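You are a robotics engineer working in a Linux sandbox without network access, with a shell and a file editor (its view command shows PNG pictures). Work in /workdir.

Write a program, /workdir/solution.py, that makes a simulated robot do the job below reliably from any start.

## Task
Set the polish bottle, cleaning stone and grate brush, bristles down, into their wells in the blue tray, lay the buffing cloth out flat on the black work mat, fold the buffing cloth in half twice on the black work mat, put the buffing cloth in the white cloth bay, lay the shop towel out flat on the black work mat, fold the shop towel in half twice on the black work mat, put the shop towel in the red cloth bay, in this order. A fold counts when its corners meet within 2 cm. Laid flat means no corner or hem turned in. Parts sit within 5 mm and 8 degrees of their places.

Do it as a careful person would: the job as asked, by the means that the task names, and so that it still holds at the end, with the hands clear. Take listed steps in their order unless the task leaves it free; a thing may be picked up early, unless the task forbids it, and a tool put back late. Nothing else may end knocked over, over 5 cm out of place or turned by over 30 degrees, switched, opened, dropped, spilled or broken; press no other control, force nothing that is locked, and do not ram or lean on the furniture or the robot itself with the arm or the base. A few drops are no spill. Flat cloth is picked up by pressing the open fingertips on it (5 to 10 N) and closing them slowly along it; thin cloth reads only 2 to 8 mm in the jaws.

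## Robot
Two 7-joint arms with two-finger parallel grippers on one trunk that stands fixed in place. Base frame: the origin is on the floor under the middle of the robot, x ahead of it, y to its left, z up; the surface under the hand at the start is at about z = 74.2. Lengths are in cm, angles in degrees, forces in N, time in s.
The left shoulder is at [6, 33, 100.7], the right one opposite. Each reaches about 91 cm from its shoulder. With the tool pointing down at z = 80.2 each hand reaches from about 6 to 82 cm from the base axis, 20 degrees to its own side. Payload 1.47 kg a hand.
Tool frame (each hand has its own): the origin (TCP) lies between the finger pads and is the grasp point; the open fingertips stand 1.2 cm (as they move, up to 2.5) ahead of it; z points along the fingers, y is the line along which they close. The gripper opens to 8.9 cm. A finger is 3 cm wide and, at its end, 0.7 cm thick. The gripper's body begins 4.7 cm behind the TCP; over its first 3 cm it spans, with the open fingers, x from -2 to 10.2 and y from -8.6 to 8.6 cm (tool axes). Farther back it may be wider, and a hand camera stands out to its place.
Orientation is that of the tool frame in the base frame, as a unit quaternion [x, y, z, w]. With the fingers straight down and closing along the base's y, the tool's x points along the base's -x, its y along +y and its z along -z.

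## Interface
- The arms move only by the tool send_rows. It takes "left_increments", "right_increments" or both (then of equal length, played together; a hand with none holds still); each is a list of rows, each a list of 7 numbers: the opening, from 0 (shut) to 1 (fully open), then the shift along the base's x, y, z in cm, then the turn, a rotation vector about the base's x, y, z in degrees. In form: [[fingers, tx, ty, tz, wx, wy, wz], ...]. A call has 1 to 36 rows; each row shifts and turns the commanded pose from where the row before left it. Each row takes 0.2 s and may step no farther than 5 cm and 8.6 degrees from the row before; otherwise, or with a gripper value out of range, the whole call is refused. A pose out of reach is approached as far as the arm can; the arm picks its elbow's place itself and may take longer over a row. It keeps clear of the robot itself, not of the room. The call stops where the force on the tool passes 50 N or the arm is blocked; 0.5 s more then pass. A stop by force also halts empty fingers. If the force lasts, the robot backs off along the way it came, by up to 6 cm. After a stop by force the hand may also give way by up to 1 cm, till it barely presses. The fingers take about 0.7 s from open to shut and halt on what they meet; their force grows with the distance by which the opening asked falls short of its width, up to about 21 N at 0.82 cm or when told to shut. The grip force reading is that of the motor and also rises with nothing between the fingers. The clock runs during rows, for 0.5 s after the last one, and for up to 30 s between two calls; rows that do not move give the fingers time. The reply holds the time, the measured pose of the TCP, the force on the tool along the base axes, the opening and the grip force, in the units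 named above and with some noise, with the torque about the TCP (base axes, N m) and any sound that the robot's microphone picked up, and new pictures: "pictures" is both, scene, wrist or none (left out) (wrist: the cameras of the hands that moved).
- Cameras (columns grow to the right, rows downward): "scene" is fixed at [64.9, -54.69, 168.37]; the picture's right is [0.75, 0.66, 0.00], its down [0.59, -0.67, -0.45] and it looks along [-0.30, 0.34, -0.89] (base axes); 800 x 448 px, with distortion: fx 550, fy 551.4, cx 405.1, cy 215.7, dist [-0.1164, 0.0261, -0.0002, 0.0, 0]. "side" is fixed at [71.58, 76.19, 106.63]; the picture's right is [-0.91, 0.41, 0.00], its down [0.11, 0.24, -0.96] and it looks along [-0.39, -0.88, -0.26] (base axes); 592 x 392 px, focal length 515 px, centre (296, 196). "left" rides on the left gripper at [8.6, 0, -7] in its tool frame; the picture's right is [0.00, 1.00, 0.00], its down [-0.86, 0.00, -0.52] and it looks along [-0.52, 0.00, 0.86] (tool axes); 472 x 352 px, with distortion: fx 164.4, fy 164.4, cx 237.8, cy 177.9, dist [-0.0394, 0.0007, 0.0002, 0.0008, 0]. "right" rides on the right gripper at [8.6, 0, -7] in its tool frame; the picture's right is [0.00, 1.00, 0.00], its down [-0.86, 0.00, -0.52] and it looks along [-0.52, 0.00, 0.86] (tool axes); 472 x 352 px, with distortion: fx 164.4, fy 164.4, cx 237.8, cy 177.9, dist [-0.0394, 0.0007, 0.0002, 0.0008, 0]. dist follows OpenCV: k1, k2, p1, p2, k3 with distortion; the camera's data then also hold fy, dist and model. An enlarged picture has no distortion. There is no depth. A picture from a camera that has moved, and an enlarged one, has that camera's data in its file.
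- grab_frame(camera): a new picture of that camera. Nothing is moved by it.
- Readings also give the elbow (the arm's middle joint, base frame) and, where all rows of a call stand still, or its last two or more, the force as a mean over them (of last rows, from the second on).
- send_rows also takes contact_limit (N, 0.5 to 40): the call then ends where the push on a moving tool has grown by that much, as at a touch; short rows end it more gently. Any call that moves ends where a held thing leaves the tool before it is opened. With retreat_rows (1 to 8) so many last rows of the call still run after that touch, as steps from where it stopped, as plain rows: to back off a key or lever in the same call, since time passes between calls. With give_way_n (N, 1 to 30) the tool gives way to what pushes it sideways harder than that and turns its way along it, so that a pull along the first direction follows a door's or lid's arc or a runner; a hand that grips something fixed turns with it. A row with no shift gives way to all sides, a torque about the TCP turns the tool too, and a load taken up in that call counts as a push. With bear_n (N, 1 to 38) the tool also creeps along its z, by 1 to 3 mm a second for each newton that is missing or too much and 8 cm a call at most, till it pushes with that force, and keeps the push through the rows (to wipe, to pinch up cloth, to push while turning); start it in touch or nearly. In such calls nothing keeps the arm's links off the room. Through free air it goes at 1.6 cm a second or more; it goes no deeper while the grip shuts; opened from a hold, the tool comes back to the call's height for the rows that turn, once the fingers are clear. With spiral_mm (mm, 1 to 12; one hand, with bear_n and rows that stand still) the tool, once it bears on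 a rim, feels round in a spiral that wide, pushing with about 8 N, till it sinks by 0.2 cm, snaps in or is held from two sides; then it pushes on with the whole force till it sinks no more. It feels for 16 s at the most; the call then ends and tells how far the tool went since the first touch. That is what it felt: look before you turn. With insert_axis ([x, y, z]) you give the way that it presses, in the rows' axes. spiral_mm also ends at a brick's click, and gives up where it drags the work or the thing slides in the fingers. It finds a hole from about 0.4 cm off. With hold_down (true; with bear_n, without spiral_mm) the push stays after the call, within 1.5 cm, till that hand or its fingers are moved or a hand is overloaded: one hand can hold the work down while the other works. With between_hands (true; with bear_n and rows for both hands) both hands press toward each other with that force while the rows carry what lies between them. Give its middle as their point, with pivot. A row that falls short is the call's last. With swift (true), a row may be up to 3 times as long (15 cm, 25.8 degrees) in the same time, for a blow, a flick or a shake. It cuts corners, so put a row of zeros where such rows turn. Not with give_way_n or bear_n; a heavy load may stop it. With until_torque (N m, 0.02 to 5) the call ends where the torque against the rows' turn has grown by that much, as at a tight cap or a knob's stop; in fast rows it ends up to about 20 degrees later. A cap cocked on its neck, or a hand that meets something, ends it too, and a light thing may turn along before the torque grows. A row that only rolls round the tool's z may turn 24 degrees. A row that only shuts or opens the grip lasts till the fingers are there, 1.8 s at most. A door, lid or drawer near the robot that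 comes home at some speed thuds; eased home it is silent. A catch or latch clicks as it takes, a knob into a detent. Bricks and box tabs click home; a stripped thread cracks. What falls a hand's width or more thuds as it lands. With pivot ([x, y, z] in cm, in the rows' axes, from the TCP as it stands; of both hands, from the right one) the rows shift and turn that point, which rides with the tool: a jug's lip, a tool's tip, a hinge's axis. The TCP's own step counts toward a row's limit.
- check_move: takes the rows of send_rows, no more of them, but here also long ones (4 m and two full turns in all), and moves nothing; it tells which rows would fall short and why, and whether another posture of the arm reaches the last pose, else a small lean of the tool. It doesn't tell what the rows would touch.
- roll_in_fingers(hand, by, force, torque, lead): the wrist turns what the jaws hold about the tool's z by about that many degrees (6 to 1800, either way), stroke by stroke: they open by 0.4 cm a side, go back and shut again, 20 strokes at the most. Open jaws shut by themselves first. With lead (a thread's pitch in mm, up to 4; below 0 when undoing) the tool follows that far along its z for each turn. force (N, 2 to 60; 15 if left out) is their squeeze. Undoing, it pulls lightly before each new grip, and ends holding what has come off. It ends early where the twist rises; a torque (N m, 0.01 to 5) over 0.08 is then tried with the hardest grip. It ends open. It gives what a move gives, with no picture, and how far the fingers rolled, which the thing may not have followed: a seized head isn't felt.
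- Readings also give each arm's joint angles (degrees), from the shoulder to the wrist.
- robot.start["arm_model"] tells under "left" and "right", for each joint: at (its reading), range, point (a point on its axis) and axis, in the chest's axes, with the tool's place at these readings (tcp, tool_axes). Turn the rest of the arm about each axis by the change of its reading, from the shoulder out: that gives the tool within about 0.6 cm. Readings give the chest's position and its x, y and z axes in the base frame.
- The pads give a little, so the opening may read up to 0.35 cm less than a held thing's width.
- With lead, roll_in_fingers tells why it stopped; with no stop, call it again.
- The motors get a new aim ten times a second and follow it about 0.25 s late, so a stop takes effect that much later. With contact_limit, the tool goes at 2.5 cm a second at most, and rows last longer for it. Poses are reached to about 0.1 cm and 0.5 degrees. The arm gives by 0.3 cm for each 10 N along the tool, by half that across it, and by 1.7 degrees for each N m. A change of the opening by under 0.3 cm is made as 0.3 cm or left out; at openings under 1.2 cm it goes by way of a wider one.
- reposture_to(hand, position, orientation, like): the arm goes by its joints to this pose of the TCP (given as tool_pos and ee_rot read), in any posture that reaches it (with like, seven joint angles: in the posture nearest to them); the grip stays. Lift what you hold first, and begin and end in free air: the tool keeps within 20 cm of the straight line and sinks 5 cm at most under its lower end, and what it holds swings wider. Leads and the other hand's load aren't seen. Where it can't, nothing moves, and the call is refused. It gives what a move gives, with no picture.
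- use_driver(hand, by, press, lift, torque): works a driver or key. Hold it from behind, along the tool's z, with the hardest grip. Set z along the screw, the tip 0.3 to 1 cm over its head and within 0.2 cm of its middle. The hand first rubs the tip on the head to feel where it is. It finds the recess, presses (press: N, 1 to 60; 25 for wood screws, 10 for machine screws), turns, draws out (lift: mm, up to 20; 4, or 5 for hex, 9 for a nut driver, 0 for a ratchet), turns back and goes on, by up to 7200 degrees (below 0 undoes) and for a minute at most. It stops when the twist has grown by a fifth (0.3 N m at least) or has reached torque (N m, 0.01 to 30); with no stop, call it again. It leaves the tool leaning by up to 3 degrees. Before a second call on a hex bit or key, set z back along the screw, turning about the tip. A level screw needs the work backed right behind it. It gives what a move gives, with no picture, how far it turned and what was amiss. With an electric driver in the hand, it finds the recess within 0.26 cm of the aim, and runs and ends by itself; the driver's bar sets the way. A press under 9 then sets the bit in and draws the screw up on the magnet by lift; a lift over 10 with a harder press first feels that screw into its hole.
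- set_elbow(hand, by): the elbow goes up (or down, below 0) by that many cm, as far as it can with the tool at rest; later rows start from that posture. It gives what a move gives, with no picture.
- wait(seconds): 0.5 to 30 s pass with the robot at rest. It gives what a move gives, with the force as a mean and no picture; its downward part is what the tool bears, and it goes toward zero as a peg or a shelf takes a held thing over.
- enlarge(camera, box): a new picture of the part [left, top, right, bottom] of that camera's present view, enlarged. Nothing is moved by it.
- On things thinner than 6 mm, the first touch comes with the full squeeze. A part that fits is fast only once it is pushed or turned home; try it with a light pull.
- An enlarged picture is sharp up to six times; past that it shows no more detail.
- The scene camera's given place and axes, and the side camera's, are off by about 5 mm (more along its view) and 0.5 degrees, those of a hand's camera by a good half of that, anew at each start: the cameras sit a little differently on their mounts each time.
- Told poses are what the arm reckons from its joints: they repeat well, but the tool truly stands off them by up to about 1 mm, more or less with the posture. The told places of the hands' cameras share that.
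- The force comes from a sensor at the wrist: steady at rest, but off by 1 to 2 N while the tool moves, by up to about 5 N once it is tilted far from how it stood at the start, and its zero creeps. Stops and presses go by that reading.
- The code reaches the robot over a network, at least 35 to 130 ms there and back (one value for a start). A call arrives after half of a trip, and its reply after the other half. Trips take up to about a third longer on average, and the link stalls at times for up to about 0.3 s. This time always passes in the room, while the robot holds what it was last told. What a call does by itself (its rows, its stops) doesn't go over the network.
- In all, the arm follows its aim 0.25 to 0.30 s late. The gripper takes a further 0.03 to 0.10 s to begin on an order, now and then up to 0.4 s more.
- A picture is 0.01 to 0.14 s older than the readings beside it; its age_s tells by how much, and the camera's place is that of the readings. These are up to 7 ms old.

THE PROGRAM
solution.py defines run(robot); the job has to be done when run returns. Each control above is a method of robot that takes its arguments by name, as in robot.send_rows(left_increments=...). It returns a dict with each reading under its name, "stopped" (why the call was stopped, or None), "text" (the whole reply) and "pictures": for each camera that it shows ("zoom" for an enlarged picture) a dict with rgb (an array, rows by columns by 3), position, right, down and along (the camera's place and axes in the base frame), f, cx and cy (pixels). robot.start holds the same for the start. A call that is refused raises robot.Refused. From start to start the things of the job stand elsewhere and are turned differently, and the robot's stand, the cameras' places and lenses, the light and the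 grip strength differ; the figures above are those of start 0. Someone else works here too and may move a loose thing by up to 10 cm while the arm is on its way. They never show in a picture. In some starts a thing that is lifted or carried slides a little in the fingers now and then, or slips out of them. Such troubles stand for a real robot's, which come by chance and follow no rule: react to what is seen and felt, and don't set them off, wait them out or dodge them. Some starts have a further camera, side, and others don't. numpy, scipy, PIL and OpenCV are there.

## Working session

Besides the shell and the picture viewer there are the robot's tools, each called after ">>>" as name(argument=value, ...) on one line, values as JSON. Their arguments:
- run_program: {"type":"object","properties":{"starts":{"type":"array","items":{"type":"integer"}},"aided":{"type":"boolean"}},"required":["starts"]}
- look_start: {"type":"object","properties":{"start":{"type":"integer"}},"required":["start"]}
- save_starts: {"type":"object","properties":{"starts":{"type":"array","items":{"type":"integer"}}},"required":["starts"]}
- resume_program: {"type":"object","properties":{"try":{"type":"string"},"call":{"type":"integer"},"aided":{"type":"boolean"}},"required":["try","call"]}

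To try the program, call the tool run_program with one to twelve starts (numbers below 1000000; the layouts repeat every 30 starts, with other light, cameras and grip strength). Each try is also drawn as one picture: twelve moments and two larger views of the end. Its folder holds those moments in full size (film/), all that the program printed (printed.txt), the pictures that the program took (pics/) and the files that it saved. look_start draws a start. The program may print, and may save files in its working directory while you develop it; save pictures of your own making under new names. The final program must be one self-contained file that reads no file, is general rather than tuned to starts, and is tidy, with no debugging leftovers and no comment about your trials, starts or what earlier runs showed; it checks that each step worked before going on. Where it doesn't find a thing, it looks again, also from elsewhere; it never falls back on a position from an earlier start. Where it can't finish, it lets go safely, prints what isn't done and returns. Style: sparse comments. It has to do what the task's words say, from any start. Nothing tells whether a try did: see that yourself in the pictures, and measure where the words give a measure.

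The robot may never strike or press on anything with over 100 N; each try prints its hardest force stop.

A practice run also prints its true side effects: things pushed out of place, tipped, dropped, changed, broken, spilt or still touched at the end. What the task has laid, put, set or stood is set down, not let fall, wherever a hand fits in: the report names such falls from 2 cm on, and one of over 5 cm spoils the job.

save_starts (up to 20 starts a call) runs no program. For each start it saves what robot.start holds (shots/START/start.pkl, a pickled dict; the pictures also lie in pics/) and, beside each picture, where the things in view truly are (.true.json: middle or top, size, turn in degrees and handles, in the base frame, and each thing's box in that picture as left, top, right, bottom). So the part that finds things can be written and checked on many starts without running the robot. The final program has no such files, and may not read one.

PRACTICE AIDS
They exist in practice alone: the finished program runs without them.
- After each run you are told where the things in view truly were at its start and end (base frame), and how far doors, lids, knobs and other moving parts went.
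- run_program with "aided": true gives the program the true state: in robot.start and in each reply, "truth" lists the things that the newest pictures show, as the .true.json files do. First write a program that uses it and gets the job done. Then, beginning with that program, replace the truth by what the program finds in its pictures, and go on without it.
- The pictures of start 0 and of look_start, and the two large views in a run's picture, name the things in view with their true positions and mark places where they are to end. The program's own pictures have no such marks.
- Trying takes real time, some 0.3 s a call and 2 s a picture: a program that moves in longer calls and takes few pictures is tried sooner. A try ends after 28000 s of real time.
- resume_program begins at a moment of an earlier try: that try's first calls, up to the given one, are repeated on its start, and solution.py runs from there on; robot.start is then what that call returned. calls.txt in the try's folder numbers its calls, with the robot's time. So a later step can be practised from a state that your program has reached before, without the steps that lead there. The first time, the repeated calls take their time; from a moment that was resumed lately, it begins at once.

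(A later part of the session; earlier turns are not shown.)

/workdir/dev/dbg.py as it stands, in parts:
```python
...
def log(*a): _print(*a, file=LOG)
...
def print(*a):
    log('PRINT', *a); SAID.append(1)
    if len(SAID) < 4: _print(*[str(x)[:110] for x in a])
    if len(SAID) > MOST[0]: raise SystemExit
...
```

```bash
cd /workdir; for r in 094 095 096 097 098 099 102; do for d in runs/${r}_start*; do python3 - $d <<'E'
import sys,re
d=sys.argv[1]
try: L=open(d+'/log.txt').read().split('\n')
except: sys.exit()
out={}
cur=None
for i,l in enumerate(L):
    m=re.match(r'RESULT (yellow|green) fold1 #(\d+) (\S+) (\S+)',l)
    if m: cur=m.group(1); out.setdefault(cur,[]).append('f'+m.group(3).replace('0.','.'))
    m=re.match(r'RESULT +hook right op (\S+)',l)
    if m and cur: out[cur].append('OP'+m.group(1))
    m=re.match(r'RESULT (yellow|green) fold2 .*max (\S+)',l)
    if m: out.setdefault(m.group(1),[]).append('=>'+m.group(2))
    if l.startswith('PRINT') and 'stayed' in l: out[cur].append('STAY')
v=[l for l in L if 'variant' in l]
print(d[5:].replace('_start',' '), *[f'| {k[0]} '+' '.join(x[:7]) for k,x in out.items()])
E
done; done 2>&1 | cut -c1-230
```

```text
094 0
095 0
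096 1 | y f[-.3,.4,1.3] OP0.39 =>1.6
096 11 | y f[-.4,.3,1.2] OP0.37 =>2.7 | g f[1.4,-.4,.9] OP0.15 =>19.2
096 12 | y f[-.1,.1,1.2] OP0.35 =>1.7 | g f[-.9,.6,1.3] f[-1.9,.2,.6] OP1.04
096 15 | y f[-.3,.4,1.2] OP0.35 =>1.6 | g f[-.6,.3,1.4] OP0.24 =>2.4
096 2 | y f[-.2,.4,1.2] OP0.36 =>1.6 | g f[-.6,.4,1.2] OP0.24 =>2.2
096 20 | y f[-.1,.2,1.3] OP0.34 =>1.8 | g f[-.3,.3,1.3] OP0.23 =>1.1
096 25 | y f[-.2,.3,1.2] OP0.37 =>1.5 | g f[-.3,.3,1.3] OP0.37 =>1.2
096 4 | y f[-.2,.1,1.2] OP0.28 f[2.1,-1.7,2.0] OP0.21
096 5 | y f[-.1,.1,1.2] OP0.42 =>1.7 | g f[-.5,.4,1.3] OP0.23 =>1.4
096 7 | y f[-.3,.3,1.2] OP0.37 =>1.6 | g f[-.5,.2,1.2] OP0.22 =>1.8
097 0 | y f[-1.9,1.0,1.0] OP0.26 =>3.8 | g f[-.4,.0,1.2] OP0.35
097 1 | y f[.0,.2,1.2] OP0.35 =>1.6 | g f[-.6,.6,1.3] OP0.31 =>1.4
097 10 | y f[-.1,.1,1.2] OP0.4 =>2.6 | g f[-.2,.3,1.4] OP1.08 =>14.8
097 13 | y f[-.5,.3,1.2] OP0.36 =>1.6 | g f[-1.0,.6,1.2] OP0.4 =>1.1
097 14 | y f[.0,.5,1.3] OP0.4 =>1.3 | g f[-.4,-.1,1.0] OP0.33 =>1.1
097 16 | y f[-.6,.5,1.2] OP0.4 =>1.7 | g f[-.6,.0,1.2] OP0.84 =>2.0
097 19 | y f[-.2,.3,1.2] OP0.41 =>1.5 | g f[-.6,.4,1.4] OP0.99 =>2.9
097 26 | y f[-.4,.3,1.2] OP0.35 =>2.1 | g f[-.7,.2,1.2] OP1.08 =>15.0
097 3 | y f[-.2,.2,1.2] OP0.36 =>3.3 | g f[-.5,.2,1.3] OP1.08 =>15.3
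097 4 | y f[-.2,.7,1.4] OP0.32 =>4.2
097 8 | y f[-.2,.3,1.2] OP0.39 =>1.6 | g f[-.8,.2,1.3] OP1.09 =>2.2
097 9 | y f[-.1,.1,1.2] OP0.39 =>1.6 | g f[-.1,-.1,1.1] OP0.88 =>1.7
098 11 | y f[-.2,.0,1.2] OP0.37 =>1.6 | g f[.1,-.1,1.2] OP0.22 =>2.9
098 12 | y f[-.1,.2,1.2] OP0.41 =>1.4 | g f[.8,-.1,1.4] f[-1.3,-.2,1.1] OP0.23 f[-.6,-.4,1.1] f[.3,-.2,1.2] OP0.2 =>15.7
098 15 | y f[-.3,.5,1.2] OP0.35 =>1.4 | g f[-.2,.2,1.2] OP0.24 =>1.6
098 16 | y f[-.5,.6,1.2] OP0.4 =>1.6 =>4.5
098 17 | y f[-.4,.3,1.2] OP0.36 =>1.7 | g f[-.6,.2,1.2] OP0.83 f[-.8,.4,.1] OP0.25
098 18 | y f[-.5,.3,1.2] OP0.35 =>1.6 | g f[.7,.1,1.5] OP0.0 f[1.1,1.1,1.0] f[-.5,.1,1.2] OP0.21 =>15.1
098 2 | y f[-.2,.2,1.2] OP0.41 =>1.7 | g f[-.1,-.2,1.2] OP0.24 =>0.9
098 20 | y f[-.3,.7,1.4] OP0.34 =>1.4 | g f[-.2,-.1,1.2] OP0.23 =>2.1
098 21 | y f[-.5,.2,1.2] OP0.36 =>1.5 | g f[-.7,.0,1.1] OP0.25 =>3.2
098 5 | y f[-.3,.2,1.2] OP0.34 =>1.9 | g f[-.2,-.1,1.3] OP0.23 =>0.9
098 6 | y f[-.2,.2,1.3] OP0.36 =>2.3 | g f[2.2,-.6,.9] f[-2.0,-.4,.2] f[.6,-.8,1.3] OP0.2 =>18.0
098 7 | y f[-.2,.2,1.2] OP0.37 =>2.0 | g f[-.3,.1,1.2] OP0.7 f[-.5,.1,.1] OP0.22 =>1.0
099 0 | y f[-.2,.8,1.2] OP0.32 =>2.8 | g f[-.2,.5,1.4] OP0.29 =>4.2
099 10 | y f[-.6,.7,1.2] OP0.4 =>2.1 | g f[-1.1,.7,.3] f[3.0,-1.3,.2] f[.2,-.6,.7] f[.2,-.6,.7] OP0.24 f[-.1,-1.1,.5] OP0.24
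099 12 | y f[-.6,.8,1.2] OP0.41 =>2.2 | g f[-1.1,1.0,1.0] OP0.23 f[-1.7,.4,.1] f[-1.1,.0,.5] OP0.23 f[-.9,.0,.2] f[3.3,-3.3,-.1]
099 16 | y f[-.6,.6,1.2] OP0.4 =>1.7 | g f[-.8,.6,1.2] OP0.25 f[-1.2,.4,.5] f[3.2,-2.8,.1] f[1.0,-1.1,1.1] OP0.21 f[.4,-.3,1.0]
099 17 | y f[.0,.4,1.5] OP0.4 =>1.6 =>5.8
099 18 | y f[-.2,.2,1.2] OP0.35 =>1.4 | g f[-.6,.2,1.4] f[-.6,.2,1.4] OP0.28 =>3.8
099 19 | y f[-.1,.5,1.6] OP0.2 f[1.1,1.3,1.5] f[-.6,.3,2.3] OP0.28 =>2.5 | g f[-.6,.3,1.3] OP0.28 =>3.4
099 25 | y f[-.6,.9,1.3] OP0.3 =>2.7 | g f[-1.4,1.1,1.2] f[-.6,.4,1.3] OP0.3 =>2.3
099 26 | y f[-.2,.4,1.2] OP0.35 =>1.8 | g f[-.4,.2,1.3] OP0.24 f[-.8,.5,.4] OP0.88 f[-.1,-.4,1.1] OP0.84 f[.3,-.3,1.0]
099 3 | y f[-.6,.9,1.3] OP0.28 =>2.5 | g f[-.5,.9,1.2] OP0.24 f[-.4,.4,.9] f[-.1,.0,1.3] OP0.24 f[.0,-.2,1.3] OP0.24
099 6 | y f[-.2,.1,1.2] OP0.79 =>17.7 | g f[-.3,.3,1.3] OP0.24 f[-.4,.5,-.1] f[1.9,-1.5,.0] f[.6,-1.2,1.0] f[.4,-.8,.8] OP0.32
099 9 | y f[-2.6,1.8,1.0] f[-.8,.2,1.2] OP0.39 =>2.1 | g f[-.3,.4,1.2] OP0.29 =>2.7
102 1 | y f[-.3,.1,1.2] OP0.16 f[-.4,.0,.9] OP0.16 f[-.2,-.2,1.0] OP0.16 f[-.5,-.2,1.0]
102 11 | y f[-.1,-.2,1.2] OP0.18 f[-.1,-.6,.4] OP0.15 f[.1,-.7,.5] OP0.15 f[.4,-.4,.7]
102 13 | y f[-.2,.0,1.2] OP0.17 f[-.2,-.6,.5] OP0.17 f[-.1,-.5,.7] OP0.17 f[.2,-.4,.8]
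102 14 | y f[-.3,.0,1.2] OP0.2 f[-1.0,-.1,.4] OP0.23 f[-.7,-1.0,.4] OP0.26 =>1.8 | g f[-1.0,.4,-.3] f[2.1,-3.3,-.5] f[.3,-1.8,.2] f[.1,-1.6,.3] f[.0,-1.6,.3] f[.0,-1.6,.3] OP0.2
102 15 | y f[-.2,.1,1.3] OP0.16 f[.0,.1,.9] OP0.16 f[-.1,-.4,.7] OP0.16 f[.3,-.7,.8]
102 2
102 20 | y f[.0,.0,1.2] OP0.0 f[.0,-.2,.9] OP0.19 f[.3,-.1,1.1] OP0.15 f[.3,-.2,1.0]
102 21 | y f[-.4,.3,1.2] OP0.36 =>1.5 | g f[-.5,.1,1.3] OP0.25 =>1.1
102 4 | y f[.1,.0,1.2] OP0.35 =>2.0 | g f[.5,.0,.9] OP0.21 STAY f[.3,.4,1.4] OP0.21 =>14.8
102 5 | y f[-.3,-.3,1.2] OP0.15 f[-.2,.1,.2] OP0.19 f[.0,.0,.6] OP0.19 f[-.1,-.4,.8]
102 7 | y f[-.1,-.2,1.2] OP0.15 f[.0,.2,1.2] OP0.18 f[.3,.3,1.4] OP0.15 f[.2,-.1,1.3]
102 8 | y f[-.1,.2,1.2] OP0.36 =>2.1 | g f[-1.1,.2,.7] f[3.5,-3.2,.0] f[.6,-1.5,.3] f[.3,-1.3,.5] f[.1,-1.2,.4] OP0.23 STAY
```

```bash
cd /workdir; show(){ echo "=== $1 $2"; awk -v k=$2 '/^crimp/{n++} n==k{ if ($0 ~ /^ +true \[\[/ || $0 ~ /bear_n/ || $0 ~ /hook right/ || $0 ~ /^(crimp|second_fold|true_up)/) {print substr($0,1,135); if (++m>'$3') exit}}' runs/$1/log.txt | cut -c1-135 | sed 's/(\[area.*//' ; }; show 102_start14 1 14; show 099_start19 1 12; show 102_start4 2 13; show 102_start21 1 10;  show 102_start21 2 10
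```

```text
=== 102_start14 1
crimp 
   #104 t195.3 send {'bear_n': 6} r [ 37.54 -14.13  76.84] F[-0.4, -2.7, 4.9] op 1.16 gf 1.0 ey -29 j7 -146 J[29, 5, 2, 150, 0] 
      true [[36.0,11.3,74.6],[35.6,-16.5,74.3],[63.4,-17.8,74.3],[63.9,9.5,74.3]] d [27.8 27.8 27.3 28.  40.  38.4] open 1.0 top 74.8
   #111 t206.3 send {'bear_n': 6} l [61.18  7.8  76.76] F[0.8, 1.0, 5.4] op 0.53 gf 2.6 ey 23 j7 112 J[26, 42, -2, 90, 2] r [ 60.82 -16
      true [[36.0,11.3,74.3],[35.9,-16.6,74.3],[35.6,-16.6,75.5],[36.2,10.9,75.4]] d [27.9  1.2 27.5  1.2 27.9 27.5] open 0.51 top 75.7
true_up 
second_fold 
   #133 t242.9 send {'bear_n': 6} r [ 37.5  -14.11  76.79] F[-1.3, -3.7, 8.2] op 0.53 gf 0.2 ey -29 j7 -161 J[48, 4, -17, 153, 17] 
      true [[36.0,11.3,74.3],[36.3,-14.2,74.2],[35.3,-13.7,74.3],[35.8,10.6,75.4]] d [25.5  1.1 24.3  1.3 25.  24.8] open 0.5 top 75.8
RESULT   hook right op 0.2 2.41 gf 27.8
      true [[36.0,11.3,74.3],[36.1,-15.0,74.3],[35.1,-15.1,74.7],[35.9,10.6,75.4]] d [26.3  1.1 25.7  1.3 26.4 25.6] open 0.51 top 75.8
second_fold 
   #148 t264.2 send {'bear_n': 6} r [ 38.27 -12.64  76.8 ] F[-0.7, -2.3, 4.2] op 0.53 gf 1.6 ey -28 j7 -149 J[39, 6, -7, 151, 15] 
      true [[36.0,11.3,74.3],[36.6,-12.1,74.4],[35.7,-12.0,75.1],[35.8,10.6,75.4]] d [23.4  1.1 22.6  1.3 23.3 22.7] open 0.49 top 76.6
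RESULT   hook right op 0.23 2.41 gf 27.5
=== 099_start19 1
crimp 
   #106 t193.3 send {'bear_n': 6} r [ 29.23 -14.96  76.81] F[-0.1, -0.8, 1.2] op 1.2 gf 0.1 ey -33 j7 -136 J[52, -7, -15, 164, -5] 
   #113 t204.7 send {'bear_n': 6} l [52.83  6.79 76.75] F[0.3, 0.0, 0.5] op 0.6 gf 0.4 ey 22 j7 114 J[35, 30, -7, 111, 7] r [ 52.78 -17
      true [[27.9,10.2,74.3],[27.9,-17.9,74.3],[27.8,-17.4,75.9],[28.3,10.2,75.5]] d [28.1  1.7 27.6  1.3 27.6 28.1] open 0.51 top 75.9
true_up 
second_fold 
   #134 t232.3 send {'bear_n': 6} r [ 29.27 -15.15  76.86] F[-0.2, -1.0, 1.7] op 0.64 gf 1.0 ey -33 j7 -147 J[51, -9, -16, 168, 8] 
      true [[27.9,10.2,74.3],[28.4,-16.9,74.4],[30.0,-15.0,76.0],[26.9,8.9,75.4]] d [27.1  3.  24.1  2.  25.3 25.9] open 0.52 top 76.0
RESULT   hook right op 0.2 2.37 gf 25.3
      true [[27.9,10.2,74.3],[28.4,-17.0,74.4],[29.5,-15.7,75.9],[26.9,8.9,75.4]] d [27.2  2.3 24.7  2.  26.  26. ] open 0.52 top 75.9
true_up 
   #155 t262.3 send {'bear_n': 3} l [37.05  6.25 76.75] F[-2.0, -2.6, 6.0] op 0.0 gf 23.1 ey 30 j7 146 J[-3, 16, 42, 141, -22] r [ 32.3
      true [[27.9,10.2,74.3],[28.3,-17.0,74.3],[27.7,-16.7,76.6],[27.9,9.5,75.5]] d [27.2  2.4 26.2  1.4 27.  26.5] open 0.53 top 76.6
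=== 102_start4 2
crimp 
   #272 t495.9 send {'bear_n': 6} r [ 36.21 -22.04  76.7 ] F[-0.5, -1.3, 4.2] op 0.59 gf 0.0 ey -31 j7 -169 J[3, -2, 16, 160, 7] 
      true [[34.2,4.6,74.3],[34.7,-22.7,74.9],[62.0,-23.0,74.4],[62.0,4.6,74.3]] d [27.3 27.3 27.6 27.8 39.2 38.6] open 1.0 top 75.0
   #281 t509.3 send {'bear_n': 6} l [59.65  2.64 76.85] F[1.6, -0.3, 4.5] op 0.66 gf 0.2 ey 21 j7 118 J[30, 43, -1, 88, 3] r [ 59.46 -2
      true [[34.2,4.6,74.3],[34.6,-22.8,74.7],[35.1,-22.8,75.6],[34.4,4.4,75.4]] d [27.4  1.  27.2  1.1 27.4 27.2] open 0.5 top 75.8
true_up 
second_fold 
   #301 t537.0 send {'bear_n': 6} r [ 36.4  -21.94  76.77] F[-5.8, -5.7, 18.1] op 0.53 gf 0.6 ey -32 j7 -171 J[31, -2, -12, 160, 16] 
      true [[34.2,4.6,74.3],[34.8,-22.1,74.3],[35.0,-21.6,75.5],[34.4,4.4,75.4]] d [26.7  1.3 26.   1.1 26.2 26.5] open 0.49 top 75.9
RESULT   hook right op 0.21 2.34 gf 28.0
      true [[34.2,4.6,74.3],[34.6,-22.4,74.3],[34.9,-21.8,75.6],[34.1,3.9,75.4]] d [27.   1.5 25.7  1.3 26.4 26.3] open 0.49 top 76.4
   #311 t551.8 send {'bear_n': 6} l [ 46.61 -21.4   76.9 ] F[0.7, -3.9, 5.6] op 0.73 gf 1.1 ey 15 j7 70 J[31, 71, 51, 54, -52] 
      true [[34.2,4.6,74.3],[35.8,-23.0,74.8],[34.9,-20.8,78.6],[34.1,3.9,75.4]] d [27.7  4.5 24.9  1.3 25.8 27. ] open 0.47 top 79.3
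      true [[34.2,4.6,74.3],[35.8,-23.0,74.8],[36.1,-22.6,76.2],[34.1,3.9,75.4]] d [27.7  1.5 26.6  1.3 27.3 27. ] open 0.49 top 76.5
=== 102_start21 1
crimp 
   #159 t288.4 send {'bear_n': 6} r [37.54 -9.22 76.86] F[-0.7, -3.5, 5.8] op 1.15 gf 0.3 ey -29 j7 -134 J[15, 10, 21, 144, -8] 
      true [[35.7,16.2,74.3],[35.5,-11.8,74.3],[63.2,-12.6,74.3],[63.7,14.8,74.3]] d [28.  27.7 27.4 28.  39.8 38.8] open 1.0 top 74.9
   #166 t300.8 send {'bear_n': 6} l [60.68 12.92 76.85] F[2.8, 0.7, 3.8] op 0.65 gf 2.1 ey 26 j7 109 J[18, 37, 2, 98, -1] r [ 60.65 -11
      true [[35.9,16.2,74.3],[36.1,-11.9,74.3],[35.7,-11.6,75.5],[36.4,16.0,75.5]] d [28.1  1.3 27.6  1.3 27.8 27.9] open 0.51 top 75.8
true_up 
second_fold 
   #186 t327.8 send {'bear_n': 6} r [37.52 -9.01 76.81] F[0.9, -2.9, 5.2] op 0.76 gf 2.8 ey -28 j7 -150 J[27, 8, 9, 148, 11] 
      true [[35.9,16.2,74.3],[36.2,-8.7,74.3],[36.1,-8.9,75.8],[36.0,15.7,75.5]] d [24.9  1.5 24.6  1.3 25.1 24.4] open 0.5 top 76.0
RESULT   hook right op 0.36 2.38 gf 22.2
      true [[35.9,16.2,74.3],[36.2,-9.0,74.4],[35.8,-9.1,75.9],[36.0,15.7,75.5]] d [25.2  1.6 24.8  1.3 25.4 24.7] open 0.5 top 77.1
=== 102_start21 2
crimp 
   #319 t564.0 send {'bear_n': 6} r [ 37.38 -11.75  76.86] F[1.6, -2.0, 5.6] op 0.5 gf 1.8 ey -29 j7 -151 J[29, 6, 4, 150, 4] 
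      true [[35.3,14.9,74.3],[35.7,-12.3,75.0],[62.9,-13.1,74.3],[63.1,14.7,74.3]] d [27.2 27.2 27.8 27.8 39.3 38.5] open 1.0 top 75.0
   #328 t576.6 send {'bear_n': 6} l [60.32 12.64 76.87] F[2.3, -0.8, 3.8] op 0.65 gf 1.9 ey 27 j7 113 J[13, 38, 8, 98, -6] r [ 60.43 -1
      true [[35.3,14.9,74.3],[35.9,-12.6,74.4],[35.4,-12.5,75.7],[35.1,15.5,75.4]] d [27.5  1.4 28.   1.3 27.4 28.1] open 0.49 top 76.7
true_up 
second_fold 
   #348 t603.6 send {'bear_n': 6} r [ 37.33 -11.48  76.9 ] F[0.6, -2.4, 5.6] op 0.58 gf 2.2 ey -28 j7 -160 J[47, 6, -12, 150, 17] 
      true [[35.3,14.9,74.3],[36.3,-11.4,75.6],[35.1,-11.3,75.6],[35.1,15.4,75.4]] d [26.4  1.2 26.7  1.2 26.2 26.8] open 0.5 top 76.7
RESULT   hook right op 0.25 2.38 gf 22.1
      true [[35.3,14.9,74.3],[36.0,-11.5,75.7],[34.8,-11.5,75.5],[34.9,15.1,75.4]] d [26.4  1.2 26.6  1.2 26.4 26.6] open 0.5 top 76.8
```

```bash
cd /workdir; ls; ls src dev; wc -l src/*.py
```

```text
dev
pics
runs
shots
solution.py
src
start0
view
dev:
a1.py
a2.py
a3.py
c0.py
cl.py
cr.py
cu.py
cu2.py
dbg.py
e1.py
e10.py
e11.py
e12.py
e13.py
e14.py
e15.py
e16.py
e17.py
e18.py
e19.py
e2.py
e20.py
e21.py
e22.py
e23.py
e24.py
e25.py
e26.py
e27.py
e28.py
e29.py
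e3.py
e4.py
e5.py
e6.py
e7.py
e8.py
e9.py
ey.py
geo.py
last.sh
le.py
le2.py
lg.sh
lib0.py
lib1.py
mk.sh
mock.py
mont.py
ms.sh
mt.py
mv.sh
ov.py
p5_097.py
p6_092.py
p6_096.py
p6_097.py
p6_098.py
p6_099.py
p6_101.py
p6_hang.py
p6_old.py
pin.sh
pk.py
pv.py
q.sh
r1.py
r2.py
r2.sh
r3.py
r4.py
r5.py
r6.py
r7.py
r8.py
res.sh
rf.py
rr.sh
rs.sh
show.sh
sl.sh
states.py
summ.py
summ2.py
sv.py
t1.py
t2.py
t3.py
t4.py
t5.py
t6.py
t7.py
tb.py
thing.py
tw.py
vt.py
wv.py
wv2.py
x1.py
x2.py
x3.py
x4.py
x5.py
x6.py
x7.py
x8.py
x9.py
y1.py
y2.py
y3.py
y4.py
y5.py
y6.py
y7.py
y8.py
y9.py
z1.py
z2.py
z3.py
z4.py
zm.sh
zs.sh
zz.sh

src:
p0_head.py
p1_vision.py
p2_things.py
p3_body.py
p4_parts.py
p5_sheets.py
p6_cloth.py
p9_run.py
   44 src/p0_head.py
  270 src/p1_vision.py
   46 src/p2_things.py
  151 src/p3_body.py
  335 src/p4_parts.py
  108 src/p5_sheets.py
  500 src/p6_cloth.py
   21 src/p9_run.py
 1475 total
```

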